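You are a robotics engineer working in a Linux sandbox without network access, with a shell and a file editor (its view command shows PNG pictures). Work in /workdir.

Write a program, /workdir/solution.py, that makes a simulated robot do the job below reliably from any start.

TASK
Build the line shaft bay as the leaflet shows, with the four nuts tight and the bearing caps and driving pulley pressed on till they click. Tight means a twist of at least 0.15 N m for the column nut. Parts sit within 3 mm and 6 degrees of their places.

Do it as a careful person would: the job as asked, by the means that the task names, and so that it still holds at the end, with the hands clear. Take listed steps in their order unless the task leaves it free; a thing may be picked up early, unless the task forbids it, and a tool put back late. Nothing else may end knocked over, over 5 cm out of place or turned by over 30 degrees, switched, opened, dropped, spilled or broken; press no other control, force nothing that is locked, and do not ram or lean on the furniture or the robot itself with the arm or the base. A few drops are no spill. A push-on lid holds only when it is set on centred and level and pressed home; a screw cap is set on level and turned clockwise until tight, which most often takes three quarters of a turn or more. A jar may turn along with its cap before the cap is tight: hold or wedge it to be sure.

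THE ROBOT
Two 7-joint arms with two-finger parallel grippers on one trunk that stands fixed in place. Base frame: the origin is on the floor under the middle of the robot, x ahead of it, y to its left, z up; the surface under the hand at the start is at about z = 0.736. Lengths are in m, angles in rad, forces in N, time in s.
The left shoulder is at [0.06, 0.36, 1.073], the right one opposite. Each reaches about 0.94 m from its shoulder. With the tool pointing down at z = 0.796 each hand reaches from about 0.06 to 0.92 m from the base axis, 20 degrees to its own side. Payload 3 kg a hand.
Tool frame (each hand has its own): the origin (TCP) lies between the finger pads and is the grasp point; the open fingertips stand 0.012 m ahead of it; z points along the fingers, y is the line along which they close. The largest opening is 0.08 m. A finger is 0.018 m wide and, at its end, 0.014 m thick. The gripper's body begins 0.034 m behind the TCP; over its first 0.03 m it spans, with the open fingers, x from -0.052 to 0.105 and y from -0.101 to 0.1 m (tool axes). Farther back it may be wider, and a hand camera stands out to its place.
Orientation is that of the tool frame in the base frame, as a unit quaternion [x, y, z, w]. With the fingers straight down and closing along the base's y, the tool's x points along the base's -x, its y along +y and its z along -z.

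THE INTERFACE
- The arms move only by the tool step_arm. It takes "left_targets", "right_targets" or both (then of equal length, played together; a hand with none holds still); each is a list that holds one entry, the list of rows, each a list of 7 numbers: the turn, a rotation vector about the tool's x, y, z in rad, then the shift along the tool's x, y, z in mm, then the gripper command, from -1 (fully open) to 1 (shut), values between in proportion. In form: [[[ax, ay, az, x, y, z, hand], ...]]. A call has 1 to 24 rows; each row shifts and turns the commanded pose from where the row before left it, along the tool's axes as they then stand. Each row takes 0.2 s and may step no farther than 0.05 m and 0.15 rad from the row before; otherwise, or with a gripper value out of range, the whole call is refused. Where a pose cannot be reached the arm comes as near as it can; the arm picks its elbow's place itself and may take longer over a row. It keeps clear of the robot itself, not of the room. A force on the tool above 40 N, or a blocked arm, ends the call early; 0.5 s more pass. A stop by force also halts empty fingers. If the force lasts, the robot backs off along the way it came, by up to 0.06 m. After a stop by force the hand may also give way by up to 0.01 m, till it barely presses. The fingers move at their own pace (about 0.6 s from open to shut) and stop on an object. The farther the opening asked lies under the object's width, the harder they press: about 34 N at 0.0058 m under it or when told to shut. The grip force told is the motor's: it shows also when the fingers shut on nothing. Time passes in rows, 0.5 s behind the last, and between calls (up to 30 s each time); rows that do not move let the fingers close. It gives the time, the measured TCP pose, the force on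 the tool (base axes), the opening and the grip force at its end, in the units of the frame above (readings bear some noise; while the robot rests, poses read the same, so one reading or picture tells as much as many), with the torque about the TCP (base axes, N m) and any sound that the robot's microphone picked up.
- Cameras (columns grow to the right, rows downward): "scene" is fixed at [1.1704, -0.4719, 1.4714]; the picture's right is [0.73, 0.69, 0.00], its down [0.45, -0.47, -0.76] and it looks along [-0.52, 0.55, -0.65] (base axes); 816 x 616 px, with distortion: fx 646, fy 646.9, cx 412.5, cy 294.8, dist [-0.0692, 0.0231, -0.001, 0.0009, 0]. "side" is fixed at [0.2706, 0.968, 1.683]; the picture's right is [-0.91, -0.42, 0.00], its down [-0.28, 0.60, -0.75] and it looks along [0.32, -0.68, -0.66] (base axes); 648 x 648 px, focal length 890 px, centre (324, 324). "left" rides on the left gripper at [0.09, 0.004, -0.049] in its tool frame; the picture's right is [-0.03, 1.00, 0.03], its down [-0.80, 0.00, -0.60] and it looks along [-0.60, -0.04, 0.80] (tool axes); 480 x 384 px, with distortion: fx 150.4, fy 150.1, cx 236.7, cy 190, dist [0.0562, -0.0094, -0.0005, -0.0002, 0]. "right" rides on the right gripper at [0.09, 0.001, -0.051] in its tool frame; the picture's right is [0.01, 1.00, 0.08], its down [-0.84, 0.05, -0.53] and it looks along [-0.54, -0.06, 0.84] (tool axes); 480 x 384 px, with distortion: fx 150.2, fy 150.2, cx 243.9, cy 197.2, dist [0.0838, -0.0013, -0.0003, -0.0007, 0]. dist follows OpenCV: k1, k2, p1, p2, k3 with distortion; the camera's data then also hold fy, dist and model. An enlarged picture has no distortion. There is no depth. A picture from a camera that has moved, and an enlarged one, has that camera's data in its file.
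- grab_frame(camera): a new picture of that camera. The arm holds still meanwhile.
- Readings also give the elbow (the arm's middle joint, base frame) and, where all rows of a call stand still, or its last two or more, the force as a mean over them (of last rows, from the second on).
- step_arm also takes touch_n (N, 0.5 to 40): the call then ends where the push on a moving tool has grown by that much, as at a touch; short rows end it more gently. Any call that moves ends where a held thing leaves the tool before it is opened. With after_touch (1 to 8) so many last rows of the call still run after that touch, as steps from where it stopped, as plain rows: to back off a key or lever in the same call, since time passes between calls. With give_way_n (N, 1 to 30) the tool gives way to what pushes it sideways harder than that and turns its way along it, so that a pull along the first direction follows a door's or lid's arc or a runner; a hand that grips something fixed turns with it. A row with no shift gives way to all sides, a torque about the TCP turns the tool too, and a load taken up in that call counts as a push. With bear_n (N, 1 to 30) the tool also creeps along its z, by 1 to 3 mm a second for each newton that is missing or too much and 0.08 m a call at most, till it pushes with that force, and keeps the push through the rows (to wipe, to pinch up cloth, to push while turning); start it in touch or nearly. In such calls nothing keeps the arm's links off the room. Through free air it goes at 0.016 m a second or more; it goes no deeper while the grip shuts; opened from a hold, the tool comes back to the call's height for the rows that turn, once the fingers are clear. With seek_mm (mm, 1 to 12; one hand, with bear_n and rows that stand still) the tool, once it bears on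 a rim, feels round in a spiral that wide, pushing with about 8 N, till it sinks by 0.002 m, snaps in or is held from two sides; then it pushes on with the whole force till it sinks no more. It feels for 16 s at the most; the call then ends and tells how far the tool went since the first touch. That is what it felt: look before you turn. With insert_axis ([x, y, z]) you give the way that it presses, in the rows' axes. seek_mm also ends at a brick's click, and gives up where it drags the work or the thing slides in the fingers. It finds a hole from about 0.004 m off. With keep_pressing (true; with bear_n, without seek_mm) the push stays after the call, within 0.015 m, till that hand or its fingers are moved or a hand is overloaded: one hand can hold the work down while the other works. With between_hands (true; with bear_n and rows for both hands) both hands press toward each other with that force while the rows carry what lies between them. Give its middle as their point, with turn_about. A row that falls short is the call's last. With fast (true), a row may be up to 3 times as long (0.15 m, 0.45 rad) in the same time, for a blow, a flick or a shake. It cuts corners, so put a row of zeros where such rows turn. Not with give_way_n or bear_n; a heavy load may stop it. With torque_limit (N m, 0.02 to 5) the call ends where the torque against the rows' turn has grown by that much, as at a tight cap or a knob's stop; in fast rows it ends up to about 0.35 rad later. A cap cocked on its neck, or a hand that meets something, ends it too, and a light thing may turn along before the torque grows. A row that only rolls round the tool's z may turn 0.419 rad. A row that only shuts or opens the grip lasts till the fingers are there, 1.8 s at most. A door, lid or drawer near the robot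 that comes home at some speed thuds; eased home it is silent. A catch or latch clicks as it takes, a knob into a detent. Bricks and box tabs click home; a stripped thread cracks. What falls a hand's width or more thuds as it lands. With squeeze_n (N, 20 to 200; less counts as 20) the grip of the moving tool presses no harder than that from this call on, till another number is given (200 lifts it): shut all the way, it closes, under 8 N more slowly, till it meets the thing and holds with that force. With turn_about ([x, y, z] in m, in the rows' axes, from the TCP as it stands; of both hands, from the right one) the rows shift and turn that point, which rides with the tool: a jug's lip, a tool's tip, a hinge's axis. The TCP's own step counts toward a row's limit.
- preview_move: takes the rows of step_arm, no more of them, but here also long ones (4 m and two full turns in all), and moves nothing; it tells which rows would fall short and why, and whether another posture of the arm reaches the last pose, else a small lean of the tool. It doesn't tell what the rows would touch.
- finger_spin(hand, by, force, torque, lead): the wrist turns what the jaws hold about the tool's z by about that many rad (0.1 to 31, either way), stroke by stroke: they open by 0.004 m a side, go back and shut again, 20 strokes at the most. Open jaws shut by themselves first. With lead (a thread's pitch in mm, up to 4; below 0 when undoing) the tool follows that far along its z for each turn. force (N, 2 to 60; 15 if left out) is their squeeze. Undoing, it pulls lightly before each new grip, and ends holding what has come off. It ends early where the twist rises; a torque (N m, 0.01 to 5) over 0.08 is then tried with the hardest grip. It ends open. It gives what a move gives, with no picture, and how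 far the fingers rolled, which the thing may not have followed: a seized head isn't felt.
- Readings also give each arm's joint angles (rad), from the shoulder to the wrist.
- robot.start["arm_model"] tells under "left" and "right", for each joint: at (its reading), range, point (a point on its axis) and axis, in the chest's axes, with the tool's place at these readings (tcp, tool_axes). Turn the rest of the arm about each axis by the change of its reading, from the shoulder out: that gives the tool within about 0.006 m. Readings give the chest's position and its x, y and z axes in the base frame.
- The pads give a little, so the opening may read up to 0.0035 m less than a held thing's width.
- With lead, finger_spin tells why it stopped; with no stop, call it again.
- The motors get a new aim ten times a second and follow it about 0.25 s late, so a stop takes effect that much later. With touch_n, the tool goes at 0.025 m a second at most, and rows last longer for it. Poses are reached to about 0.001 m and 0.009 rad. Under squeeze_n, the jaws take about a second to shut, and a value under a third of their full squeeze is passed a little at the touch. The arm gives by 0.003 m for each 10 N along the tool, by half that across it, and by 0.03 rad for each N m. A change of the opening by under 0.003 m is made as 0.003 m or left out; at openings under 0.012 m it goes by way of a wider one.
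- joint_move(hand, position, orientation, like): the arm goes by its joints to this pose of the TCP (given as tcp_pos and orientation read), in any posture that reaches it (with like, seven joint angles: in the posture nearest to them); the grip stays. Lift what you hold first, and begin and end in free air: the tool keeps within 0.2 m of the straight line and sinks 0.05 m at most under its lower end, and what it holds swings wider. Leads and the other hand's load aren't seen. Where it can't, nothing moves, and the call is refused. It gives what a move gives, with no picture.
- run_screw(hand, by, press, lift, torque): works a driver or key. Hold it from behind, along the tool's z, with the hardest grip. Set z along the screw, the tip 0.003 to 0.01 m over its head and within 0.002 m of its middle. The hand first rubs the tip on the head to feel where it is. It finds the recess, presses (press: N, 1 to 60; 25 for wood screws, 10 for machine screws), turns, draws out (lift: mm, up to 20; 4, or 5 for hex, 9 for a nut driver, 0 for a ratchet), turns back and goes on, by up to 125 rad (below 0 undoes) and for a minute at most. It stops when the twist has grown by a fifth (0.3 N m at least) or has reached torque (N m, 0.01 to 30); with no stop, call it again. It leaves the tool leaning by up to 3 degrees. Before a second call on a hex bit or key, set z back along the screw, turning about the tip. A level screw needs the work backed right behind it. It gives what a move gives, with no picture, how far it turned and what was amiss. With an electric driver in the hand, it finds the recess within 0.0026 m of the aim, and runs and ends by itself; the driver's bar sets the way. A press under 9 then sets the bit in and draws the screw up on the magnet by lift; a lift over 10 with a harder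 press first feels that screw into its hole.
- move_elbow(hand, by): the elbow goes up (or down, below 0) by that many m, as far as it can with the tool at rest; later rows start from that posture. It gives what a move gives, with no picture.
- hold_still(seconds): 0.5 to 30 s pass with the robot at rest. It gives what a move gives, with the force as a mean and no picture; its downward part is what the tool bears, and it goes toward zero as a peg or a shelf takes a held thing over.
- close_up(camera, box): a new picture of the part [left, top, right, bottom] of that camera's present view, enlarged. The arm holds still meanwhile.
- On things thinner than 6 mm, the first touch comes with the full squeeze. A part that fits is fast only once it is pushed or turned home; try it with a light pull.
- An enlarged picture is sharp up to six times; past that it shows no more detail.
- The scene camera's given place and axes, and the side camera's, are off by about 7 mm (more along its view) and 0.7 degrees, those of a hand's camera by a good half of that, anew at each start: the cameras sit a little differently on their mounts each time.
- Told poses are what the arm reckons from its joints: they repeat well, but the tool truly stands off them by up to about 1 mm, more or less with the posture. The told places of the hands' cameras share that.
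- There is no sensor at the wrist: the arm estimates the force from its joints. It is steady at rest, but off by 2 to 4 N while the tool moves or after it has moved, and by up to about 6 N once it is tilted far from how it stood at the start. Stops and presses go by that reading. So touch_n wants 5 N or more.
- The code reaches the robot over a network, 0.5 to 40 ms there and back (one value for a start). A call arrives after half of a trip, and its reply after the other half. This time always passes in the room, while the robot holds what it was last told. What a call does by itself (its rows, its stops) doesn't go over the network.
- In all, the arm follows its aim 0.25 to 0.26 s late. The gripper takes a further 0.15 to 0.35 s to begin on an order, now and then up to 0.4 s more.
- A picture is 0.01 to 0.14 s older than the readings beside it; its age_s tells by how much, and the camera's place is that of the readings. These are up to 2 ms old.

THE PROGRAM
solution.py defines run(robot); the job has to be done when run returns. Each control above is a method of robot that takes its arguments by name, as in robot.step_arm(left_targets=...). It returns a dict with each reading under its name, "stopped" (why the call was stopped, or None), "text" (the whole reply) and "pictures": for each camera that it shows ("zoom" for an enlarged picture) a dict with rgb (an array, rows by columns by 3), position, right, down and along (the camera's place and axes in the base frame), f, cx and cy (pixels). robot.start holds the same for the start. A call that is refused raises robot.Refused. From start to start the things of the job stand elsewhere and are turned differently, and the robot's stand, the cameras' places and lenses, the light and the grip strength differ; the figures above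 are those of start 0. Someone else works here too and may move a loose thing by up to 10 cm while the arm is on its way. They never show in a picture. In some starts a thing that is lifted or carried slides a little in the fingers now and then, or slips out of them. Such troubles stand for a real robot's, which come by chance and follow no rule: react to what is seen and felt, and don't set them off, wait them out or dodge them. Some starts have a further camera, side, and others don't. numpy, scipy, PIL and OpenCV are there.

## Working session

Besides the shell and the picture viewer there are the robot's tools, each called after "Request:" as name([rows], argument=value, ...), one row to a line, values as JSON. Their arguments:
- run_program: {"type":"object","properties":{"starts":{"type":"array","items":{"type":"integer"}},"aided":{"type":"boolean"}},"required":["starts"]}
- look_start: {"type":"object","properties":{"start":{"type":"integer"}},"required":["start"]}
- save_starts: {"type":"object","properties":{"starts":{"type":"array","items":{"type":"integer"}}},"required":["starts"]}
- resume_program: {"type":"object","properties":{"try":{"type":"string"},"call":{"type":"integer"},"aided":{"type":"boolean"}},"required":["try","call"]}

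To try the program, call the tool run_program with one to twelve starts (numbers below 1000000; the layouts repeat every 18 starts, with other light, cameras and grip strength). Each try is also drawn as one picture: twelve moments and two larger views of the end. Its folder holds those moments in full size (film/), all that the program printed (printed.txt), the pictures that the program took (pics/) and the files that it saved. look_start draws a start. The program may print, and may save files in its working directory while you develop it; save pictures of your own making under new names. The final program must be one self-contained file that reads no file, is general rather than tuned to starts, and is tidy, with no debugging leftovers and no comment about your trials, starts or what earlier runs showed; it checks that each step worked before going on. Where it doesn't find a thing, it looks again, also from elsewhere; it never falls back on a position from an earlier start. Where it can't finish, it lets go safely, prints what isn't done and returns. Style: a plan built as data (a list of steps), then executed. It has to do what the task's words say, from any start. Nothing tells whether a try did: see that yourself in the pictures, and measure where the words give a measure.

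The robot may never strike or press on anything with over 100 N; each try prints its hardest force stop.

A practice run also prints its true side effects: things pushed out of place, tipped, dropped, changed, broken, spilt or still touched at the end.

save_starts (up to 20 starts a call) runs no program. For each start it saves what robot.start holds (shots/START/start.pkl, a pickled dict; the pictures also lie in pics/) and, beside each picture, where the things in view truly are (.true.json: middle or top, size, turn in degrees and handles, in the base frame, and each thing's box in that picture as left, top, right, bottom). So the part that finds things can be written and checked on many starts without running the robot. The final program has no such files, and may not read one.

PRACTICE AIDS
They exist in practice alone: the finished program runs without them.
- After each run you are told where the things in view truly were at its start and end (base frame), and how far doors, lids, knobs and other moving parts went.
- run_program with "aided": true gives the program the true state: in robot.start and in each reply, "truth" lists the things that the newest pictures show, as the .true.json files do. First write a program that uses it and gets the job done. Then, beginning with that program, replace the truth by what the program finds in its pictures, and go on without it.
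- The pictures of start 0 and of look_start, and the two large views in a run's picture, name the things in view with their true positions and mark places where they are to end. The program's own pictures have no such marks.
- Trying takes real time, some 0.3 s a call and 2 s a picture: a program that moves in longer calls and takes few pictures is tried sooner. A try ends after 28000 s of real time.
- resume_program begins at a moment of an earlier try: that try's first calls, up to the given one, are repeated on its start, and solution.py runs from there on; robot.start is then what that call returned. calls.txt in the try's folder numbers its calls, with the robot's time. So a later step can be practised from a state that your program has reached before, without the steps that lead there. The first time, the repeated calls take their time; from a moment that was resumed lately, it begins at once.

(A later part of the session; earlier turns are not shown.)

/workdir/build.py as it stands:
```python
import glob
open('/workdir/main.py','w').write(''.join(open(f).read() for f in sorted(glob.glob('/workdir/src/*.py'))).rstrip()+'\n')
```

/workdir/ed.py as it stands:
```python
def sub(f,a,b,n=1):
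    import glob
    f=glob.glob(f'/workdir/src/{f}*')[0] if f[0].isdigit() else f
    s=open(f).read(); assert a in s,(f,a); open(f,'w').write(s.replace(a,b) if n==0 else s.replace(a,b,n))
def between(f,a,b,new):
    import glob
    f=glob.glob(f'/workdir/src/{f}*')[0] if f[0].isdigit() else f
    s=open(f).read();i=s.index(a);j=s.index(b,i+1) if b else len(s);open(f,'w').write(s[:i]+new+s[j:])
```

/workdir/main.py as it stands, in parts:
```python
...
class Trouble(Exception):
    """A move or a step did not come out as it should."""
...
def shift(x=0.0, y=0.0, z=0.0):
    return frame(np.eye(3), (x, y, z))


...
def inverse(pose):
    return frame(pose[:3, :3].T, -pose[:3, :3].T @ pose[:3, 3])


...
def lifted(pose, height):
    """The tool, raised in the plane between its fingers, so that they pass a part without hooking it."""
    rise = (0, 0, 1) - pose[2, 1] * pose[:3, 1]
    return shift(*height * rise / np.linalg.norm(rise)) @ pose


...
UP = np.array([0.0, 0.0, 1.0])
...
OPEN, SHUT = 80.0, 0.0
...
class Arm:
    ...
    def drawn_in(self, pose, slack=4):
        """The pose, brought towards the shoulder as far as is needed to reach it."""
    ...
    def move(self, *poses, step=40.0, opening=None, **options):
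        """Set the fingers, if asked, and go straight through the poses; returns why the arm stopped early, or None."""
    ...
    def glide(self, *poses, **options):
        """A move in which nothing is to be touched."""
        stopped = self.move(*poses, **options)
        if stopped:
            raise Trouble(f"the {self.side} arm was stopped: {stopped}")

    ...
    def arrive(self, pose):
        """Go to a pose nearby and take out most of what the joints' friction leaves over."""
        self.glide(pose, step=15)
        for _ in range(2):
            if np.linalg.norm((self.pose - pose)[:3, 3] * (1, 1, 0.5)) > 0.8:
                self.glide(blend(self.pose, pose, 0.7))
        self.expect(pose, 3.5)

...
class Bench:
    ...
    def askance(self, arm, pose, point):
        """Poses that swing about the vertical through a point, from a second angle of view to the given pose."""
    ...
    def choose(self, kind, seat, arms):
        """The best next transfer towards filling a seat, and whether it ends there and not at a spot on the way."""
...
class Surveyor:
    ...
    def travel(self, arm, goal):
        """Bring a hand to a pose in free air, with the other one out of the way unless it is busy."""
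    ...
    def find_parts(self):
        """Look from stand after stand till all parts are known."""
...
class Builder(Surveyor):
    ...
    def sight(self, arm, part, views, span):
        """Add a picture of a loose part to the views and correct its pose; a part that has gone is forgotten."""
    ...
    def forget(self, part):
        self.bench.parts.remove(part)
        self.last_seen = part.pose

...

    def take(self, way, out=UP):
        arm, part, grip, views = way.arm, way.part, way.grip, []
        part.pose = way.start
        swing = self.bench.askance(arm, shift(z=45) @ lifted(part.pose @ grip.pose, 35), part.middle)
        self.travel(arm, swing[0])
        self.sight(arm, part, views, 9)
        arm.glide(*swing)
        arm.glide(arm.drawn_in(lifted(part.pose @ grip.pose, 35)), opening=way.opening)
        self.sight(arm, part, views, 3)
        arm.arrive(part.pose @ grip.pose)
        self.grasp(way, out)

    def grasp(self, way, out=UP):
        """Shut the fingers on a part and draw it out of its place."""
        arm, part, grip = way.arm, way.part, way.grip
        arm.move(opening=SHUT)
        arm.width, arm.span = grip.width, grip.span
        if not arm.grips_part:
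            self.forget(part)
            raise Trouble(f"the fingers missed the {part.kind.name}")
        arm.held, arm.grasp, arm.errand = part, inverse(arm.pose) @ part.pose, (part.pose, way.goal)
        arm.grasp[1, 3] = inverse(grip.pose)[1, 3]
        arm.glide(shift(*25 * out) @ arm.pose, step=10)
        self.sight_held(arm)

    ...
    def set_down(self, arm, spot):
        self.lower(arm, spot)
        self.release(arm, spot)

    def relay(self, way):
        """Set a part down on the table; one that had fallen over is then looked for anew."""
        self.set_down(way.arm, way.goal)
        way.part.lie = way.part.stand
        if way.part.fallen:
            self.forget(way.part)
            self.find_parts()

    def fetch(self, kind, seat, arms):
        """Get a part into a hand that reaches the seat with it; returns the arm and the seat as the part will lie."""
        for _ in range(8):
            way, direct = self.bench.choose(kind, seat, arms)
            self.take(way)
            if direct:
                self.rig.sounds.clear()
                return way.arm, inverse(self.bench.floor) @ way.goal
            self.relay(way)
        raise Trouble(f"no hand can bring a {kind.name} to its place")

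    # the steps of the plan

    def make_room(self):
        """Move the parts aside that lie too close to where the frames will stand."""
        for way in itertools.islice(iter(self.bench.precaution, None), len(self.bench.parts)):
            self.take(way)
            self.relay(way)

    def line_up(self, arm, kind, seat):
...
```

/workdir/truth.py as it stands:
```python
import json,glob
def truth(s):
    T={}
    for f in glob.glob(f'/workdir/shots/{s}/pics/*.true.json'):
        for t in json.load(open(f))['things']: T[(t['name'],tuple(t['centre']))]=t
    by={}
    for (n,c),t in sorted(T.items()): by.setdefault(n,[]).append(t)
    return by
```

```bash
cd /workdir && cat dev.py sol_dev.py ed.py lg.sh; cat t12.py
```

```text
"""Development hooks: logging, overlay pictures, truth in place of the survey."""
import sys,os,pickle,time,inspect
sys.path.insert(0,'/workdir')
import main
from main import *
from truth import truth
np.set_printoptions(precision=2,suppress=True,linewidth=200)
LOG=open('log.txt','w');N=[0,0];T0=time.time()
def log(*a): print(*a,file=LOG,flush=True)
def start_no(): return int(os.getcwd().split('start')[-1].split('_')[0])
def p6(T): return np.r_[T[:3,3],Rotation.from_matrix(T[:3,:3]).as_rotvec(degrees=True)]
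def who(n=2):
    out=[];f=sys._getframe(n)
    while f and len(out)<3:
        nm=f.f_code.co_name
        if nm[0]!='<' and nm not in('best_fit','fit','move','glide','settle','w','bear_down','close_in','attempt','execute','run_plan','run','_run_code','_run_module_code','run_path','main'): out.append(nm)
        f=f.f_back
    return '<'.join(out)
_call=Rig.call
def call(self,control,**kw):
    r=_call(self,control,**kw);N[0]+=1
    sd=kw.get('hand') or kw.get('camera') or ('left' if 'left_targets' in kw else 'right' if 'right_targets' in kw else getattr(self,'last','right'))
    self.last=sd
    if control=='close_up':
        import json
        os.makedirs('raw',exist_ok=True);pc=r['pictures']['zoom'];cv2.imwrite(f'raw/{N[0]}.jpg',pc['rgb'][...,::-1],[1,96])
        json.dump({k:np.asarray(v).tolist() for k,v in pc.items() if k!='rgb'},open(f'raw/{N[0]}.json','w'))
    if control not in('close_up','grab_frame'):
        a=self.arms[sd=='right'];e=0
        ex={k:v for k,v in kw.items() if 'targets' not in k and k not in('seconds','insert_axis')}
        lines=[l for l in r['text'].splitlines() if not l.startswith(('left_','right_','t:','chest')) and 'joints allow' not in l and 'stops so far' not in l]
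        if 'left_targets' in kw and 'right_targets' in kw: lines.append(f"R p{self.arms[1].pose[:3,3].round(1)} F{self.arms[1].force.round(1)} g{self.arms[1].gap:.1f}")
        if who().startswith('go'): lines.insert(0,'J'+str(np.round(a.reading('joint angles'),1)))
        log(f"#{N[0]} t{r['t']:.0f} {control[:4]} {sd[0]} {who()} {ex or ''} p{a.pose[:3,3].round(1)} F{a.force.round(1)} M{a.twist:.2f} g{a.gap:.1f}/{a.reading('gripper_force'):.0f}", ' | '.join(lines)[:300])
    return r
Rig.call=call
_adjust=main.adjust
def shape_name(sh): return next((k for k,v in vars(main).items() if v is sh),'PAD')
def adjust_(sights,spread,reaches):
    x,met,l=_adjust(sights,spread,reaches)
    if not DRAW[0] or (who().startswith('identify') and met<.45): return x,met,l
    N[1]+=1;os.makedirs('ov',exist_ok=True);ims=[]
    ims={}
    for s in sights:
        v=s.view;cam,pose=s.place(x)
        if id(v) not in ims: ims[id(v)]=(255*(np.clip(v.rgb,0,255)/255)**.8).astype(np.uint8)
        _,px,_,_=v.edges(s.shape,v.pose@inverse(cam)@pose,s.others,s.of_hand)
        for q in px.round().astype(int): ims[id(v)][q[1],q[0]]=(0,255,0) if s.shape is not COLUMN else (255,0,255)
    cv2.imwrite(f'ov/{N[1]:03d}.jpg',np.hstack(list(ims.values())[-4:])[...,::-1],[1,92])
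    log(f"   fit{N[1]} @{N[0]} {who()} {shape_name(sights[-1].shape)} met {met:.2f} len {l:.0f} x {x}")
    return x,met,l
DRAW=[True]
main.adjust=adjust_
def save(B,tag):
    st=dict(n=N[0],floor=B.bench.floor,table=B.bench.table,top=B.bench.top,sounds=B.rig.sounds,
        parts=[(p.kind.name,p.pose,p.seat,p.kind.lies.index(p.lie)) for p in B.bench.parts],fix=[(shape_name(p.shape),p.pose) for p in B.bench.fixtures],
        arms=[dict(camera_error=a.camera_error,white=a.white,opening=a.opening,width=a.width,grasp=a.grasp,mount=a.mount,lens=a.lens,posture=a.posture,shoulder=a.shoulder,held=B.bench.parts.index(a.held) if a.held else None) for a in B.arms])
    os.makedirs('/workdir/states',exist_ok=True)
    pickle.dump(st,open(f'/workdir/states/{start_no()}_{tag}.pkl','wb'));log('== saved',tag,'call',N[0],'real',round(time.time()-T0))
def restore(robot,tag):
    st=pickle.load(open(f'/workdir/states/{start_no()}_{tag}.pkl','rb'));N[0]=st['n']
    s0=pickle.load(open('/workdir/shots/0/start.pkl','rb'))
    class R:
        start={**s0,**robot.start,'pictures':s0['pictures']}
        def __getattr__(s,k): return getattr(robot,k)
    B=Builder(R());b=B.bench;b.floor,b.table,b.top,B.rig.sounds=st['floor'],st['table'],st['top'],st['sounds']
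    b.parts=[Thing(KINDS[k].shape,p,KINDS[k],KINDS[k].lies[sum(l)],s) for k,p,s,*l in st['parts']];b.fixtures=[Thing(getattr(main,k),p) for k,p in st['fix']]
    for a,d in zip(B.arms,st['arms']):
        vars(a).update(d);a.held=None if d['held'] is None else b.parts[d['held']]
    return B
def run_plan(robot,first=0,last=99):
    import traceback
    B=restore(robot,str(first)) if first else Builder(robot)
    def pr(*a): log('!!',*a);print(N[0],*a)
    main.print=pr
    try:
        for k,step in list(enumerate(PLAN))[first:last]:
            if k: save(B,str(k))
            log('=====',k,step[0])
            if execute(B,[step]): pr('FAILED',k);break
        attempt('clear',B.withdraw,B.let_go)
    except Exception: pr(traceback.format_exc())
    print('calls',N[0],'real',round(time.time()-T0));log('END')
    return B
def lie_no(p): return p.kind.lies.index(p.lie) if p.lie in p.kind.lies else -1
_identify=Surveyor.identify
def identify(self,arm,guesses):
    n=len(self.bench.parts);mets=[];bf=main.best_fit
    def w(*a,**k):
        r=bf(*a,**k);mets.append(r[1]);return r
    main.best_fit=w
    try: _identify(self,arm,guesses)
    finally: main.best_fit=bf
    log('   ID',guesses[0].middle[:2].round(),' '.join(f'{g.kind.name[:3]}{lie_no(g)}:{m:.2f}' for g,m in zip(guesses,mets)),'ADDED' if len(self.bench.parts)>n else '')
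Surveyor.identify=identify
_take=Builder.take
def take(self,way,*a):
    p=way.part;f=lambda T:f'{T[:3,3].round()} yaw{hand_yaw(T):.0f} tilt{tilt_of(T@DOWN):.0f} roll{way.arm.roll(T):.0f} bend{way.arm.bends(T).round()} slack{way.arm.slack(T):.0f}'
    log('  TAKE',p.kind.name,lie_no(p),way.arm.side,f'w{way.grip.width} cost{way.cost:.0f}',f(way.start@way.grip.pose),'->',f(way.goal@way.grip.pose))
    _take(self,way,*a)
Builder.take=take
def topple(B,p,rng,axes=np.eye(4),tip=68,holds=None):
    b=B.bench;K=p.kind;old=p.lie
    p.lie=fallen(K.shape,axes,tip,holds)
    spots=b.all_spots(p,p.lie.tipped);rng.shuffle(spots)
    w=next(w for i in range(0,len(spots),5) if (w:=b.transfer(p,p.pose,p.lie,spots[i:i+5],B.arms)))
    B.take(w);B.relay(w);return b.parts[-1]
import sys
sys.path.insert(0,'/workdir')
from dev import *
def run(robot): run_plan(robot)
def sub(f,a,b,n=1):
    import glob
    f=glob.glob(f'/workdir/src/{f}*')[0] if f[0].isdigit() else f
    s=open(f).read(); assert a in s,(f,a); open(f,'w').write(s.replace(a,b) if n==0 else s.replace(a,b,n))
def between(f,a,b,new):
    import glob
    f=glob.glob(f'/workdir/src/{f}*')[0] if f[0].isdigit() else f
    s=open(f).read();i=s.index(a);j=s.index(b,i+1) if b else len(s);open(f,'w').write(s[:i]+new+s[j:])
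#!/bin/bash
# lg.sh run from to : compact log between call numbers
awk -v a=$2 -v b=$3 '/^#/{n=substr($1,2)+0} n>=a && n<=b' runs/$1/log.txt | sed 's/<_run[a-z_<]*//; s/<run / /; s/  */ /g; s/<fetch<place//; s/\[ /[/g; s/ \]/]/g' | cut -c1-${4:-170}
import pickle,time,sys
from main import *
from truth import truth
np.set_printoptions(precision=0,suppress=True,linewidth=200)
class R: pass
PUL={0:(672,-166),1:(546,-286),2:(631,-82),3:(610,-415),4:(620,-230),5:(566,-295),6:(626,-243),7:(514,-418),8:(630,-110),9:(600,-300),10:(622,-402),11:(628,-335),12:(640,-140),13:(570,-341),14:(596,-321),15:(538,-358),16:(562,-336),17:(600,-374)}
def mk(s):
    r=R();r.start=pickle.load(open(f'shots/{s}/start.pkl','rb'))
    B=Builder(r);b=B.bench
    T=truth(s);f=T['bay floor'][0];z=f['foot_top_z'][0]*1000
    F=level(f['centre'][0]*1000,f['centre'][1]*1000,z,f['yaw'])
    if F[0,1]<0: F=F@turn(z=180)
    b.floor,b.table=F,z
    for n,k in (('bay column','column'),('bay girder','girder'),('column nut','nut'),('shaft bearing','bearing'),('line shaft','shaft'),('bearing cap','cap')):
        for t in T[n]:
            K=KINDS[k];b.parts.append(Thing(K.shape,level(t['centre'][0]*1000,t['centre'][1]*1000,z+K.lies[0].pose[2,3],t['yaw']+90*(k=='shaft')),K,K.lies[0]))
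    K=KINDS['pulley'];b.parts.append(Thing(K.shape,level(*PUL[s%18],z+30,-90),K,K.lies[0]));b.fixtures+=[Thing(p.lie.holder,p.pose) for p in b.parts if p.lie.holder]
    b.fixtures.append(Thing(LEAFLET,F@shift(-50,180,0)))
    b.top=covered([np.vstack([b.cloud(),apply(F,[(x,y,0) for x in(-600,600) for y in (-230,150)])])])
    return B
if __name__=='__main__':
  for s in map(int,sys.argv[1:]) if sys.argv[1:] else range(18):
    B=mk(s);b=B.bench;F=b.floor;t0=time.time();out=[]
    for w in iter(b.precaution,None): out.append(f"RESCUE {w.part.kind.name}{w.part.pose[:2,3]}->{w.goal[:2,3]}");w.part.pose=w.goal
    for name,act,K,seat in PLAN[2:]:
        k=K.name
        if not b.loose(K): out.append(k[:3]+':absent');continue
        for _ in range(3):
            try: w,d=b.choose(K,shift(25*(k=='pulley'))@seat,b.arms[k=='pulley':])
            except Trouble: out.append(k[:3]+':NONE');p=b.loose(K)[0];p.seat=seat;p.pose=F@seat;break
            out.append(f"{k[:1] if d else '>'}:{w.arm.side[0]}{w.cost:.0f}"+('*' if w.grip.width==6 else ''))
            p=w.part;p.pose=w.goal
            if d: p.seat=inverse(F)@w.goal;break
        try:
            if k=='nut':
                a,st=b.stroke(p,shift(*p.pose[:3,3]),33);out.append(f"[{a.side[0]}{7.5*(len(st)-1):.0f}/{tilt_of(st[0]@DOWN):.0f}]")
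            if k=='cap':
                top=shift(*apply(p.pose,(0,0,24)));a,q=b.best_pose([top @ hand_pose((0, 0, 0), yaw, lean) @ shift(z=-12) for yaw in AROUND for lean in (0, 10, 20)],0,b.arms,p);out.append(f"[{tilt_of(q@DOWN):.0f}]")
            if k=='pulley':
                p.pose=F@seat;out.append(f"slack{w.arm.slack(F@shift(-25)@p.seat@w.grip.pose):.0f}")
                for a,th,end in ((b.arms[0],b.seated(KINDS['shaft'],SHAFT_SEAT),SHAFT_SEAT@shift(-105)),(b.arms[1],p,seat@shift(11.5)@turn(z=180))):
                    a,q=b.best_pose([F@ end @ turn(x=roll) @ hand_pose((0, 0, 0), 0, lean) @ shift(9, 0, -9) for roll in ROLLS for lean in ((0, 15, 30) if a.sign>0 else (20,30))],0,[a],th);out.append(f"[{tilt_of(q@DOWN):.0f},{a.slack(q):.0f}]")
        except Trouble as e: out.append('!!'+str(e))
    print(s,' '.join(out),round(time.time()-t0),flush=True)
```

```bash
cd /workdir && cat > /tmp/e.py <<'EOF'
from ed import *
between('70','    def take(self, way, out=UP):','    def grasp(self, way','''    def reach(self, way):
        """Bring the open fingers round a part, by two looks at it."""
        arm, part, grip, views = way.arm, way.part, way.grip, []
        part.pose = way.start
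        swing = self.bench.askance(arm, shift(z=45) @ lifted(part.pose @ grip.pose, 35), part.middle)
        self.travel(arm, swing[0])
        arm.move(opening=way.opening)
        self.sight(arm, part, views, 9)
        arm.glide(*swing, arm.drawn_in(lifted(part.pose @ grip.pose, 35)))
        self.sight(arm, part, views, 3)
        arm.arrive(part.pose @ grip.pose)

    def take(self, way, out=UP):
        self.reach(way)
        self.grasp(way, out)

''')
between('70','    def relay(self, way):','    # the steps of the plan','''    def relay(self, way):
        """Move a part to another place on the table; one that is dragged or had fallen over is then looked for anew."""
        arm, part = way.arm, way.part
        if way.dragged:
            self.reach(way)
            arm.glide(way.goal @ inverse(way.start) @ arm.pose, step=8, opening=SHUT)
            arm.glide(arm.drawn_in(lifted(arm.pose, 45)), step=15, opening=way.opening)
        else:
            self.take(way)
            self.set_down(arm, way.goal)
        part.pose, part.lie = way.goal, part.stand
        if way.dragged or part.fallen:
            self.forget(part)
            self.find_parts()

    def fetch(self, kind, seat, arms):
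        """Get a part into a hand that reaches the seat with it; returns the arm and the seat as the part will lie."""
        for _ in range(8):
            way, direct = self.bench.choose(kind, seat, arms)
            if direct:
                self.take(way)
                self.rig.sounds.clear()
                return way.arm, inverse(self.bench.floor) @ way.goal
            self.relay(way)
        raise Trouble(f"no hand can bring a {kind.name} to its place")

''')
sub('70','''            self.take(way)
            self.relay(way)

    def line_up''','''            self.relay(way)

    def line_up''')
EOF
python3 /tmp/e.py 2>&1 || (cp /tmp/e.py e_.py && python3 e_.py); sed -i 's/B.take(w);B.relay(w)/B.relay(w)/; s/_take=Builder.take/_take=Builder.reach/; s/^Builder.take=take/Builder.reach=take/; s/cost{way.cost:.0f}/cost{way.cost:.0f}{" DRAG"*way.dragged}/' dev.py; python3 build.py; grep -n "def relay" -A16 main.py | head -30; time python3 t12.py
```

```text
1596:    def relay(self, way):
1597-        """Move a part to another place on the table; one that is dragged or had fallen over is then looked for anew."""
1598-        arm, part = way.arm, way.part
1599-        if way.dragged:
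1600-            self.reach(way)
1601-            arm.glide(way.goal @ inverse(way.start) @ arm.pose, step=8, opening=SHUT)
1602-            arm.glide(arm.drawn_in(lifted(arm.pose, 45)), step=15, opening=way.opening)
1603-        else:
1604-            self.take(way)
1605-            self.set_down(arm, way.goal)
1606-        part.pose, part.lie = way.goal, part.stand
1607-        if way.dragged or part.fallen:
1608-            self.forget(part)
1609-            self.find_parts()
1610-
1611-    def fetch(self, kind, seat, arms):
1612-        """Get a part into a hand that reaches the seat with it; returns the arm and the seat as the part will lie."""
0 RESCUE nut[692. -99.]->[484.   0.] c:l15 c:l27 c:r43 c:r111* g:l7 g:l16 n:l15 [l150/10] n:r20 [r105/10] n:l4 [l300/0] n:r4 [r300/0] b:l8 b:l18 s:r18 c:l8 [0] c:l17 [0] p:r6 slack55 [0,60] [20,103] 8
1 c:r52 c:r14 c:r29 c:l70 >:l6 g:r38 >:l8 g:r8 n:r57 [r60/40] n:r15 [r300/0] n:r8 [r300/0] n:r5 [r300/0] b:r32 b:r9 s:r12 c:r54 [20] >:l17 c:r10 [0] p:r9 slack79 [30,30] [20,115] 6
2 c:l5 c:l41 c:r89* c:r102* g:l7 g:l24 n:l4 [l300/0] n:l33 [l60/30] n:l5 [l300/0] n:l6 [l300/0] b:l8 b:l30 s:r36 c:l8 [0] c:l28 [10] p:r23 slack41 [0,95] [36,47] 6
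3 c:r37 c:r6 c:l32 c:l40 g:l42 >:l18 g:r20 n:r28 [r60/30] n:r6 [r300/0] n:r4 [r300/0] n:r5 [r300/0] b:r31 >:l6 b:r9 s:r11 c:r22 [10] >:l11 c:r9 [0] p:r9 slack92 [20,47] [20,121] 5
4 c:l17 c:r33 c:l29 c:r100* g:l10 >:l10 g:r18 n:l15 [l150/10] n:r41 [r60/30] n:l4 [l300/0] n:r15 [r300/0] b:l7 >:l10 b:r32 s:r19 c:l6 [0] c:r44 [10] p:r14 slack46 [0,63] [22,48] 6
5 c:r15 c:r4 c:r8 c:r62 >:l7 g:r8 >:l7 g:r9 n:r15 [r158/10] n:r6 [r300/0] n:r4 [r300/0] n:r14 [r300/0] b:r7 >:l19 b:r11 s:r10 c:r7 [0] c:r11 [0] p:r9 slack109 [30,30] [20,120] 6
6 c:l17 c:r13 c:l29 c:r67* g:l8 g:l68 n:l15 [l135/10] n:r15 [r300/0] n:r4 [l300/0] n:r5 [r300/0] b:l7 >:l23 b:r9 s:r9 c:l9 [0] c:r15 [0] p:r8 slack77 [0,57] [20,90] 5
7 c:r6 c:r25 c:r27 >:l97* c:r7 >:l12 g:r8 >:l31 g:r12 n:r5 [r300/0] n:r5 [r300/0] n:r4 [r300/0] n:r14 [r300/0] b:r5 b:r19 s:r10 c:r8 [0] c:r19 [0] p:r9 slack178 [56,35] [20,209] 7
8 c:l6 c:l28 c:r67* c:r77* g:l8 g:l21 n:l5 [l300/0] n:l25 [l60/20] n:l5 [l300/0] n:r15 [l300/0] b:l8 b:l18 s:r30 c:l9 [0] c:l22 [10] p:r18 slack46 [0,96] [22,39] 6
9 c:l16 c:r8 c:l27 c:r37 g:l8 >:l9 g:r8 n:l15 [l300/0] n:r9 [r300/0] n:l4 [l300/0] n:r15 [r300/0] b:l8 >:l10 b:r10 s:r11 c:l7 [0] c:r45 [0] p:r9 slack84 [0,73] [20,87] 6
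10 c:r16 >:l14 c:r8 c:l55* c:r60 g:l8 >:l10 g:r8 n:r14 [r142/10] n:r5 [r300/0] n:l4 [r300/0] n:r4 [r300/0] b:l17 >:l28 b:r10 s:r9 c:r7 [0] >:l9 c:r10 [0] p:r9 slack109 [0,42] [20,123] 6
11 c:r19 c:r15 c:l29 c:l37 g:l9 >:l18 g:r8 n:l14 [r165/10] n:r15 [r300/0] n:r3 [r300/0] n:r5 [r300/0] b:l7 >:l17 b:r11 s:r11 c:l6 [0] >:l11 c:r12 [0] p:r10 slack71 [0,60] [20,58] 5
12 RESCUE nut[754. -31.]->[540.   4.] c:l19 c:l36 >:r40 c:l7 c:r99* g:l8 g:l22 n:l20 [l105/10] n:l31 [l60/30] n:l4 [l300/0] n:l5 [l300/0] b:l9 b:l28 s:r40 c:l9 [0] c:l43 [10] p:r18 slack32 [0,47] [22,48] 8
13 c:r18 c:r24 c:l5 c:l96* g:l18 >:l7 g:r9 n:r15 [r300/0] n:r5 [r300/0] n:r3 [r300/0] n:r4 [r300/0] b:r13 >:l44 b:r9 s:r11 c:r8 [0] c:r24 [0] p:r10 slack85 [0,29] [20,78] 5
14 c:r27 c:r27 c:l76* c:l90* g:l28 >:l9 g:r8 n:r20 [r105/10] n:r5 [r300/0] n:l4 [r300/0] n:r5 [r300/0] b:r7 b:r9 s:r8 c:l40 [0] >:l28 c:r10 [0] p:r8 slack104 [10,33] [20,122] 6
15 RESCUE column[812.  88.]->[528.   0.] RESCUE bearing[824.   8.]->[496. -96.] c:r16 c:r7 c:r13 c:l78* g:l17 g:l49 n:r15 [r300/0] n:r6 [r300/0] n:l3 [r300/0] n:r5 [r300/0] b:r9 >:l7 b:r9 s:r9 c:l29 [0] c:r44 [0] p:r8 slack170 [10,51] [20,214] 8
16 c:r18 c:r27 c:l27 c:l31 g:l8 >:l9 g:r8 n:r14 [r300/0] n:r5 [r300/0] n:l4 [r300/0] n:r5 [r300/0] b:r6 b:r24 s:r9 c:l7 [0] >:l8 c:r10 [0] p:r9 slack134 [0,52] [20,155] 5
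17 c:r8 c:r25 c:l19 c:r100* g:l19 >:l8 g:r8 n:r6 [r300/0] n:r5 [r300/0] n:l4 [r300/0] n:r14 [r300/0] b:r8 b:r35 s:r10 c:r6 [0] c:r10 [0] p:r9 slack144 [10,54] [20,150] 6
real	1m51.060s
user	1m51.065s
sys	0m0.205s
```

Request:
run_program(starts=[48,49,50,53,51,36,37,38,40,43])

```text
start 48: the program ran to its end; ended at 1670 s after 1171 calls; force stops 0; side effects: none; picture: runs/034_start48/film.png
truly, at the start (base frame, m): bay floor middle [0.802, 0.139, 0.764], turned -94.0 degrees; bay column middle [0.793, 0.332, 0.816], turned -47.0 degrees; bay column middle [0.788, 0.447, 0.816], turned -79.0 degrees; bay column middle [0.869, -0.055, 0.816], turned -80.0 degrees; bay column middle [0.935, -0.113, 0.816], turned -102.0 degrees; bay girder middle [0.7, 0.475, 0.761], turned -62.0 degrees; shaft bearing middle [0.627, 0.359, 0.764], turned -71.0 degrees; bay girder middle [0.58, 0.614, 0.761], turned -86.0 degrees; shaft bearing middle [0.575, 0.282, 0.764], turned 101.0 degrees; line shaft middle [0.811, -0.175, 0.782], turned -173.0 degrees; column nut middle [0.657, 0.158, 0.757], turned -63.0 degrees; column nut middle [0.6, 0.247, 0.757], turned -97.0 degrees; column nut middle [0.567, 0.114, 0.757], turned -110.0 degrees; column nut middle [0.754, -0.031, 0.757], turned -35.0 degrees; bearing cap middle [0.644, 0.198, 0.761], turned -78.0 degrees; bearing cap middle [0.733, 0.399, 0.761], turned 98.0 degrees
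truly, at the end (base frame, m): bay floor middle [0.802, 0.139, 0.764], turned -94.0 degrees; bay column middle [0.862, 0.211, 0.836], turned -5.0 degrees; bay column middle [0.851, 0.061, 0.836], turned -94.0 degrees; bay column middle [0.753, 0.218, 0.836], turned -6.0 degrees; bay column middle [0.742, 0.068, 0.836], turned -96.0 degrees; bay girder middle [0.808, 0.214, 0.886], turned -93.0 degrees; shaft bearing middle [0.808, 0.214, 0.905], turned -94.0 degrees; bay girder middle [0.798, 0.064, 0.886], turned -93.0 degrees; shaft bearing middle [0.797, 0.064, 0.905], turned 86.0 degrees; line shaft middle [0.802, 0.127, 0.907], turned -5.0 degrees; column nut middle [0.851, 0.061, 0.898], turned -92.0 degrees; column nut middle [0.862, 0.211, 0.898], turned -103.0 degrees; column nut middle [0.753, 0.218, 0.898], turned -119.0 degrees; column nut middle [0.742, 0.068, 0.898], turned 32.0 degrees; bearing cap middle [0.797, 0.064, 0.925], turned -94.0 degrees; bearing cap middle [0.808, 0.214, 0.925], turned 86.0 degrees
357 left girder: the girder slipped out of the fingers
calls 1171 real 1838

start 49: the program ran to its end; ended at 1415 s after 1053 calls; force stops 0; side effects: none; picture: runs/034_start49/film.png
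truly, at the start (base frame, m): bay floor middle [0.75, -0.132, 0.754], turned -79.0 degrees; bay column middle [0.784, 0.083, 0.805], turned -104.0 degrees; bay column middle [0.917, 0.078, 0.805], turned -88.0 degrees; bay column middle [0.895, -0.272, 0.805], turned -71.0 degrees; bay column middle [0.851, -0.385, 0.805], turned -95.0 degrees; bay girder middle [0.709, 0.2, 0.75], turned -101.0 degrees; shaft bearing middle [0.691, 0.09, 0.753], turned -80.0 degrees; bay girder middle [0.664, 0.286, 0.75], turned -84.0 degrees; shaft bearing middle [0.859, 0.199, 0.753], turned -73.0 degrees; line shaft middle [0.672, -0.419, 0.771], turned -170.0 degrees; column nut middle [0.547, -0.09, 0.747], turned -132.0 degrees; column nut middle [0.634, 0.04, 0.747], turned -121.0 degrees; column nut middle [0.588, -0.127, 0.747], turned -116.0 degrees; column nut middle [0.614, -0.217, 0.747], turned -128.0 degrees; bearing cap middle [0.562, -0.014, 0.75], turned -99.0 degrees; bearing cap middle [0.571, 0.103, 0.75], turned -91.0 degrees
truly, at the end (base frame, m): bay floor middle [0.75, -0.132, 0.754], turned -79.0 degrees; bay column middle [0.682, -0.068, 0.825], turned -170.0 degrees; bay column middle [0.71, -0.216, 0.825], turned -81.0 degrees; bay column middle [0.818, -0.196, 0.825], turned -81.0 degrees; bay column middle [0.79, -0.048, 0.825], turned -80.0 degrees; bay girder middle [0.737, -0.059, 0.875], turned -79.0 degrees; shaft bearing middle [0.737, -0.059, 0.894], turned -79.0 degrees; bay girder middle [0.764, -0.206, 0.875], turned 101.0 degrees; shaft bearing middle [0.765, -0.207, 0.894], turned -79.0 degrees; line shaft middle [0.753, -0.146, 0.896], turned -170.0 degrees; column nut middle [0.71, -0.216, 0.887], turned -169.0 degrees; column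 nut middle [0.682, -0.068, 0.887], turned -141.0 degrees; column nut middle [0.79, -0.048, 0.887], turned -138.0 degrees; column nut middle [0.818, -0.196, 0.887], turned -136.0 degrees; bearing cap middle [0.765, -0.207, 0.914], turned -80.0 degrees; bearing cap middle [0.737, -0.059, 0.914], turned -79.0 degrees
calls 1053 real 1534

start 50: the program ran to its end; ended at 1511 s after 1076 calls; force stops 0; side effects: none; picture: runs/034_start50/film.png
truly, at the start (base frame, m): bay floor middle [0.759, -0.131, 0.756], turned -94.0 degrees; bay column middle [0.888, 0.051, 0.808], turned -119.0 degrees; bay column middle [0.932, 0.147, 0.808], turned -147.0 degrees; bay column middle [0.842, -0.383, 0.808], turned -73.0 degrees; bay column middle [0.866, -0.465, 0.808], turned -59.0 degrees; bay girder middle [0.731, 0.226, 0.752], turned -99.0 degrees; shaft bearing middle [0.632, 0.055, 0.755], turned 89.0 degrees; bay girder middle [0.815, 0.31, 0.752], turned -75.0 degrees; shaft bearing middle [0.62, 0.108, 0.755], turned -100.0 degrees; line shaft middle [0.692, -0.404, 0.774], turned 146.0 degrees; column nut middle [0.596, -0.03, 0.749], turned -113.0 degrees; column nut middle [0.597, -0.098, 0.749], turned -96.0 degrees; column nut middle [0.602, -0.175, 0.749], turned -61.0 degrees; column nut middle [0.56, -0.181, 0.749], turned -88.0 degrees; bearing cap middle [0.832, 0.137, 0.753], turned 112.0 degrees; bearing cap middle [0.787, 0.102, 0.753], turned -81.0 degrees
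truly, at the end (base frame, m): bay floor middle [0.759, -0.131, 0.756], turned -94.0 degrees; bay column middle [0.71, -0.053, 0.828], turned 175.0 degrees; bay column middle [0.699, -0.202, 0.828], turned 174.0 degrees; bay column middle [0.819, -0.06, 0.828], turned -94.0 degrees; bay column middle [0.808, -0.21, 0.828], turned -94.0 degrees; bay girder middle [0.765, -0.057, 0.877], turned -94.0 degrees; shaft bearing middle [0.765, -0.057, 0.896], turned 86.0 degrees; bay girder middle [0.754, -0.206, 0.877], turned 87.0 degrees; shaft bearing middle [0.753, -0.206, 0.896], turned -94.0 degrees; line shaft middle [0.758, -0.145, 0.899], turned 175.0 degrees; column nut middle [0.71, -0.053, 0.89], turned -122.0 degrees; column nut middle [0.819, -0.06, 0.89], turned -132.0 degrees; column nut middle [0.699, -0.202, 0.89], turned -41.0 degrees; column nut middle [0.808, -0.21, 0.89], turned -127.0 degrees; bearing cap middle [0.753, -0.206, 0.916], turned -95.0 degrees; bearing cap middle [0.765, -0.057, 0.916], turned -95.0 degrees
calls 1076 real 1641

start 53: the program ran to its end; ended at 1393 s after 1040 calls; force stops 0; side effects: none; picture: runs/034_start53/film.png
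truly, at the start (base frame, m): bay floor middle [0.717, -0.168, 0.752], turned -90.0 degrees; bay column middle [0.808, 0.046, 0.804], turned -91.0 degrees; bay column middle [0.899, -0.025, 0.804], turned -82.0 degrees; bay column middle [0.826, -0.387, 0.804], turned -102.0 degrees; bay column middle [0.887, -0.434, 0.804], turned -69.0 degrees; bay girder middle [0.736, 0.17, 0.748], turned -88.0 degrees; shaft bearing middle [0.747, 0.105, 0.752], turned -126.0 degrees; bay girder middle [0.763, 0.224, 0.748], turned -95.0 degrees; shaft bearing middle [0.565, 0.068, 0.752], turned -71.0 degrees; line shaft middle [0.697, -0.425, 0.77], turned -178.0 degrees; column nut middle [0.584, -0.15, 0.745], turned -63.0 degrees; column nut middle [0.555, -0.027, 0.745], turned -67.0 degrees; column nut middle [0.559, -0.213, 0.745], turned -122.0 degrees; column nut middle [0.527, -0.246, 0.745], turned -74.0 degrees; bearing cap middle [0.696, 0.043, 0.749], turned -72.0 degrees; bearing cap middle [0.625, 0.074, 0.749], turned -123.0 degrees
truly, at the end (base frame, m): bay floor middle [0.717, -0.168, 0.752], turned -90.0 degrees; bay column middle [0.662, -0.093, 0.824], turned 178.0 degrees; bay column middle [0.662, -0.243, 0.824], turned -1.0 degrees; bay column middle [0.772, -0.093, 0.824], turned -92.0 degrees; bay column middle [0.771, -0.243, 0.824], turned -91.0 degrees; bay girder middle [0.718, -0.093, 0.873], turned -89.0 degrees; shaft bearing middle [0.717, -0.244, 0.893], turned -91.0 degrees; bay girder middle [0.717, -0.244, 0.873], turned -90.0 degrees; shaft bearing middle [0.719, -0.093, 0.893], turned -91.0 degrees; line shaft middle [0.718, -0.18, 0.895], turned 180.0 degrees; column nut middle [0.662, -0.243, 0.886], turned -63.0 degrees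; column nut middle [0.772, -0.093, 0.886], turned -69.0 degrees; column nut middle [0.662, -0.093, 0.886], turned -109.0 degrees; column nut middle [0.771, -0.243, 0.886], turned -95.0 degrees; bearing cap middle [0.717, -0.244, 0.913], turned -90.0 degrees; bearing cap middle [0.719, -0.093, 0.913], turned -90.0 degrees
309 right girder: the girder is not where it was
calls 1040 real 1587

start 51: the program ran to its end; ended at 1396 s after 1037 calls; force stops 0; side effects: none; picture: runs/034_start51/film.png
truly, at the start (base frame, m): bay floor middle [0.717, -0.124, 0.758], turned -109.0 degrees; bay column middle [0.812, 0.088, 0.81], turned -62.0 degrees; bay column middle [0.907, 0.127, 0.81], turned -136.0 degrees; bay column middle [0.819, -0.327, 0.81], turned -88.0 degrees; bay column middle [0.84, -0.404, 0.81], turned -113.0 degrees; bay girder middle [0.776, 0.18, 0.754], turned -82.0 degrees; shaft bearing middle [0.824, 0.008, 0.757], turned -109.0 degrees; bay girder middle [0.67, 0.295, 0.754], turned -145.0 degrees; shaft bearing middle [0.764, 0.058, 0.757], turned -81.0 degrees; line shaft middle [0.669, -0.456, 0.776], turned 151.0 degrees; column nut middle [0.557, -0.091, 0.751], turned -82.0 degrees; column nut middle [0.686, 0.075, 0.751], turned -117.0 degrees; column nut middle [0.582, -0.057, 0.751], turned -73.0 degrees; column nut middle [0.612, -0.282, 0.751], turned -118.0 degrees; bearing cap middle [0.612, -0.001, 0.755], turned -103.0 degrees; bearing cap middle [0.637, 0.044, 0.755], turned -76.0 degrees
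truly, at the end (base frame, m): bay floor middle [0.717, -0.124, 0.758], turned -109.0 degrees; bay column middle [0.745, -0.213, 0.83], turned -109.0 degrees; bay column middle [0.641, -0.178, 0.83], turned -110.0 degrees; bay column middle [0.793, -0.071, 0.83], turned -20.0 degrees; bay column middle [0.689, -0.036, 0.83], turned -20.0 degrees; bay girder middle [0.741, -0.053, 0.879], turned -108.0 degrees; shaft bearing middle [0.742, -0.053, 0.898], turned -109.0 degrees; bay girder middle [0.693, -0.196, 0.879], turned 72.0 degrees; shaft bearing middle [0.693, -0.196, 0.898], turned 71.0 degrees; line shaft middle [0.714, -0.136, 0.901], turned 161.0 degrees; column nut middle [0.641, -0.178, 0.892], turned -132.0 degrees; column nut middle [0.689, -0.036, 0.892], turned -139.0 degrees; column nut middle [0.793, -0.071, 0.892], turned -109.0 degrees; column nut middle [0.745, -0.213, 0.892], turned 176.0 degrees; bearing cap middle [0.693, -0.196, 0.918], turned -109.0 degrees; bearing cap middle [0.742, -0.053, 0.918], turned -109.0 degrees
calls 1037 real 1530

start 36: the program ran to its end; ended at 1448 s after 953 calls; force stops 0; side effects: none; picture: runs/034_start36/film.png
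truly, at the start (base frame, m): bay floor middle [0.762, 0.062, 0.751], turned -100.0 degrees; bay column middle [0.836, 0.271, 0.803], turned -100.0 degrees; bay column middle [0.782, 0.262, 0.803], turned -70.0 degrees; bay column middle [0.881, -0.091, 0.803], turned -92.0 degrees; bay column middle [0.948, -0.145, 0.803], turned -110.0 degrees; bay girder middle [0.559, 0.366, 0.747], turned -62.0 degrees; shaft bearing middle [0.718, 0.281, 0.75], turned -74.0 degrees; bay girder middle [0.73, 0.429, 0.747], turned -83.0 degrees; shaft bearing middle [0.789, 0.357, 0.75], turned -91.0 degrees; line shaft middle [0.778, -0.219, 0.769], turned 177.0 degrees; column nut middle [0.624, 0.053, 0.744], turned -99.0 degrees; column nut middle [0.56, 0.06, 0.744], turned -108.0 degrees; column nut middle [0.619, -0.016, 0.744], turned -107.0 degrees; column nut middle [0.692, -0.099, 0.744], turned -88.0 degrees; bearing cap middle [0.623, 0.279, 0.748], turned -67.0 degrees; bearing cap middle [0.564, 0.32, 0.748], turned -56.0 degrees
truly, at the end (base frame, m): bay floor middle [0.762, 0.062, 0.751], turned -100.0 degrees; bay column middle [0.803, -0.022, 0.823], turned -102.0 degrees; bay column middle [0.83, 0.126, 0.823], turned -12.0 degrees; bay column middle [0.722, 0.145, 0.823], turned -12.0 degrees; bay column middle [0.695, -0.002, 0.823], turned -12.0 degrees; bay girder middle [0.749, -0.013, 0.872], turned 80.0 degrees; shaft bearing middle [0.777, 0.135, 0.891], turned -100.0 degrees; bay girder middle [0.777, 0.135, 0.872], turned -99.0 degrees; shaft bearing middle [0.749, -0.013, 0.891], turned -100.0 degrees; line shaft middle [0.76, 0.047, 0.894], turned -11.0 degrees; column nut middle [0.83, 0.126, 0.885], turned -118.0 degrees; column nut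 middle [0.722, 0.145, 0.885], turned -128.0 degrees; column nut middle [0.803, -0.022, 0.885], turned -125.0 degrees; column nut middle [0.695, -0.002, 0.885], turned 177.0 degrees; bearing cap middle [0.777, 0.135, 0.911], turned -100.0 degrees; bearing cap middle [0.749, -0.013, 0.911], turned -102.0 degrees
calls 953 real 1549

start 37: the program ran to its end; ended at 1638 s after 1198 calls; force stops 0; side effects: none; picture: runs/034_start37/film.png
truly, at the start (base frame, m): bay floor middle [0.807, -0.135, 0.753], turned -106.0 degrees; bay column middle [0.818, 0.034, 0.805], turned -53.0 degrees; bay column middle [0.893, 0.085, 0.805], turned -89.0 degrees; bay column middle [0.788, -0.302, 0.805], turned -71.0 degrees; bay column middle [0.892, -0.383, 0.805], turned -109.0 degrees; bay girder middle [0.77, 0.234, 0.749], turned -99.0 degrees; shaft bearing middle [0.571, 0.089, 0.753], turned 80.0 degrees; bay girder middle [0.778, 0.319, 0.749], turned -111.0 degrees; shaft bearing middle [0.719, 0.115, 0.753], turned 52.0 degrees; line shaft middle [0.711, -0.425, 0.771], turned 172.0 degrees; column nut middle [0.633, -0.122, 0.746], turned -104.0 degrees; column nut middle [0.673, -0.032, 0.746], turned -66.0 degrees; column nut middle [0.561, -0.047, 0.746], turned -101.0 degrees; column nut middle [0.612, -0.238, 0.746], turned -118.0 degrees; bearing cap middle [0.661, 0.099, 0.75], turned -80.0 degrees; bearing cap middle [0.806, 0.148, 0.75], turned -94.0 degrees
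truly, at the end (base frame, m): bay floor middle [0.807, -0.135, 0.753], turned -106.0 degrees; bay column middle [0.881, -0.078, 0.825], turned -108.0 degrees; bay column middle [0.733, -0.191, 0.825], turned -108.0 degrees; bay column middle [0.839, -0.222, 0.825], turned -17.0 degrees; bay column middle [0.775, -0.047, 0.825], turned -18.0 degrees; bay girder middle [0.828, -0.064, 0.874], turned 74.0 degrees; shaft bearing middle [0.787, -0.207, 0.894], turned 74.0 degrees; bay girder middle [0.786, -0.207, 0.874], turned 75.0 degrees; shaft bearing middle [0.829, -0.064, 0.894], turned 74.0 degrees; line shaft middle [0.805, -0.147, 0.896], turned 164.0 degrees; column nut middle [0.881, -0.078, 0.887], turned 5.0 degrees; column nut middle [0.839, -0.222, 0.887], turned -101.0 degrees; column nut middle [0.775, -0.047, 0.887], turned -122.0 degrees; column nut middle [0.733, -0.191, 0.887], turned -22.0 degrees; bearing cap middle [0.829, -0.064, 0.914], turned -106.0 degrees; bearing cap middle [0.787, -0.207, 0.914], turned 73.0 degrees
695 near right nut: the nut slipped out of the fingers
1023 driving pulley: the pulley slipped out of the fingers
1063 driving pulley: the pulley is not where it was
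1096 driving pulley: the pulley is not where it was
1183 driving pulley: the pulley is not where it was
1195 driving pulley: the pulley is not where it was
1195 FAILED 17
calls 1198 real 1669

start 38: the program ran to its end; ended at 1429 s after 1009 calls; force stops 0; side effects: none; picture: runs/034_start38/film.png
truly, at the start (base frame, m): bay floor middle [0.79, 0.14, 0.751], turned -73.0 degrees; bay column middle [0.73, 0.358, 0.803], turned -37.0 degrees; bay column middle [0.842, 0.407, 0.803], turned -58.0 degrees; bay column middle [0.882, 0.002, 0.803], turned -105.0 degrees; bay column middle [0.93, -0.096, 0.803], turned -65.0 degrees; bay girder middle [0.602, 0.428, 0.747], turned -97.0 degrees; shaft bearing middle [0.663, 0.36, 0.751], turned -80.0 degrees; bay girder middle [0.586, 0.562, 0.747], turned -77.0 degrees; shaft bearing middle [0.513, 0.34, 0.751], turned 85.0 degrees; line shaft middle [0.826, -0.127, 0.769], turned -175.0 degrees; column nut middle [0.624, 0.146, 0.744], turned -66.0 degrees; column nut middle [0.622, 0.235, 0.744], turned -77.0 degrees; column nut middle [0.614, 0.01, 0.744], turned -94.0 degrees; column nut middle [0.682, 0.033, 0.744], turned -36.0 degrees; bearing cap middle [0.588, 0.345, 0.748], turned -65.0 degrees; bearing cap middle [0.713, 0.457, 0.748], turned 138.0 degrees
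truly, at the end (base frame, m): bay floor middle [0.79, 0.14, 0.751], turned -73.0 degrees; bay column middle [0.82, 0.228, 0.823], turned -73.0 degrees; bay column middle [0.865, 0.085, 0.823], turned 16.0 degrees; bay column middle [0.716, 0.195, 0.823], turned -74.0 degrees; bay column middle [0.761, 0.052, 0.823], turned -74.0 degrees; bay girder middle [0.768, 0.212, 0.872], turned -71.0 degrees; shaft bearing middle [0.768, 0.212, 0.892], turned -72.0 degrees; bay girder middle [0.814, 0.068, 0.872], turned -72.0 degrees; shaft bearing middle [0.813, 0.068, 0.892], turned 108.0 degrees; line shaft middle [0.794, 0.128, 0.894], turned 18.0 degrees; column nut middle [0.761, 0.052, 0.885], turned -126.0 degrees; column nut middle [0.82, 0.228, 0.885], turned -90.0 degrees; column nut middle [0.716, 0.195, 0.885], turned -71.0 degrees; column nut middle [0.865, 0.085, 0.885], turned -49.0 degrees; bearing cap middle [0.813, 0.068, 0.912], turned -72.0 degrees; bearing cap middle [0.768, 0.212, 0.912], turned 108.0 degrees
296 left girder: the girder slipped out of the fingers
598 near left nut: the nut slipped out of the fingers
calls 1009 real 1585

start 40: the program ran to its end; ended at 1693 s after 1145 calls; force stops 0; side effects: none; picture: runs/034_start40/film.png
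truly, at the start (base frame, m): bay floor middle [0.784, 0.012, 0.761], turned -76.0 degrees; bay column middle [0.858, 0.271, 0.813], turned -77.0 degrees; bay column middle [0.88, 0.359, 0.813], turned -48.0 degrees; bay column middle [0.853, -0.134, 0.813], turned -65.0 degrees; bay column middle [0.958, -0.219, 0.813], turned -68.0 degrees; bay girder middle [0.663, 0.397, 0.758], turned -47.0 degrees; shaft bearing middle [0.779, 0.269, 0.761], turned -87.0 degrees; bay girder middle [0.617, 0.471, 0.758], turned -62.0 degrees; shaft bearing middle [0.773, 0.216, 0.761], turned -94.0 degrees; line shaft middle [0.76, -0.291, 0.779], turned -162.0 degrees; column nut middle [0.639, 0.055, 0.754], turned -74.0 degrees; column nut middle [0.576, 0.111, 0.754], turned -61.0 degrees; column nut middle [0.625, -0.019, 0.754], turned -67.0 degrees; column nut middle [0.661, -0.063, 0.754], turned -41.0 degrees; bearing cap middle [0.585, 0.237, 0.758], turned -57.0 degrees; bearing cap middle [0.69, 0.188, 0.758], turned -67.0 degrees
truly, at the end (base frame, m): bay floor middle [0.784, 0.012, 0.761], turned -76.0 degrees; bay column middle [0.819, 0.098, 0.833], turned -76.0 degrees; bay column middle [0.713, 0.071, 0.833], turned -167.0 degrees; bay column middle [0.856, -0.047, 0.833], turned -77.0 degrees; bay column middle [0.75, -0.074, 0.833], turned -77.0 degrees; bay girder middle [0.767, 0.085, 0.883], turned -75.0 degrees; shaft bearing middle [0.804, -0.061, 0.902], turned -76.0 degrees; bay girder middle [0.804, -0.061, 0.883], turned 105.0 degrees; shaft bearing middle [0.767, 0.085, 0.902], turned -75.0 degrees; line shaft middle [0.789, -0.001, 0.904], turned -166.0 degrees; column nut middle [0.75, -0.074, 0.895], turned -81.0 degrees; column nut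 middle [0.819, 0.098, 0.895], turned -64.0 degrees; column nut middle [0.713, 0.071, 0.895], turned -57.0 degrees; column nut middle [0.856, -0.047, 0.895], turned -75.0 degrees; bearing cap middle [0.804, -0.061, 0.922], turned -76.0 degrees; bearing cap middle [0.767, 0.085, 0.922], turned -76.0 degrees
calls 1145 real 1853

start 43: the program ran to its end; ended at 1521 s after 1178 calls; force stops 0; side effects: none; picture: runs/034_start43/film.png
truly, at the start (base frame, m): bay floor middle [0.733, -0.265, 0.749], turned -114.0 degrees; bay column middle [0.842, -0.059, 0.801], turned -87.0 degrees; bay column middle [0.91, 0.048, 0.801], turned -74.0 degrees; bay column middle [0.798, -0.475, 0.801], turned -92.0 degrees; bay column middle [0.868, -0.503, 0.801], turned -84.0 degrees; bay girder middle [0.785, 0.088, 0.746], turned -101.0 degrees; shaft bearing middle [0.697, -0.046, 0.749], turned -129.0 degrees; bay girder middle [0.875, 0.215, 0.746], turned -96.0 degrees; shaft bearing middle [0.762, -0.022, 0.749], turned -113.0 degrees; line shaft middle [0.629, -0.583, 0.767], turned 155.0 degrees; column nut middle [0.567, -0.143, 0.742], turned -116.0 degrees; column nut middle [0.588, -0.089, 0.742], turned -92.0 degrees; column nut middle [0.551, -0.186, 0.742], turned -119.0 degrees; column nut middle [0.578, -0.282, 0.742], turned -75.0 degrees; bearing cap middle [0.724, 0.042, 0.746], turned -81.0 degrees; bearing cap middle [0.662, 0.014, 0.746], turned -74.0 degrees
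truly, at the end (base frame, m): bay floor middle [0.733, -0.265, 0.749], turned -114.0 degrees; bay column middle [0.713, -0.174, 0.821], turned -25.0 degrees; bay column middle [0.653, -0.311, 0.821], turned -115.0 degrees; bay column middle [0.814, -0.218, 0.821], turned -25.0 degrees; bay column middle [0.754, -0.356, 0.821], turned -114.0 degrees; bay girder middle [0.764, -0.196, 0.871], turned 67.0 degrees; shaft bearing middle [0.764, -0.197, 0.89], turned -113.0 degrees; bay girder middle [0.703, -0.334, 0.871], turned 67.0 degrees; shaft bearing middle [0.703, -0.334, 0.89], turned -113.0 degrees; line shaft middle [0.727, -0.278, 0.892], turned 156.0 degrees; column nut middle [0.814, -0.218, 0.883], turned -149.0 degrees; column nut middle [0.713, -0.174, 0.883], turned -125.0 degrees; column nut middle [0.754, -0.356, 0.883], turned -166.0 degrees; column nut middle [0.653, -0.311, 0.883], turned -78.0 degrees; bearing cap middle [0.703, -0.334, 0.91], turned -114.0 degrees; bearing cap middle [0.764, -0.197, 0.91], turned -114.0 degrees
calls 1178 real 1636
```

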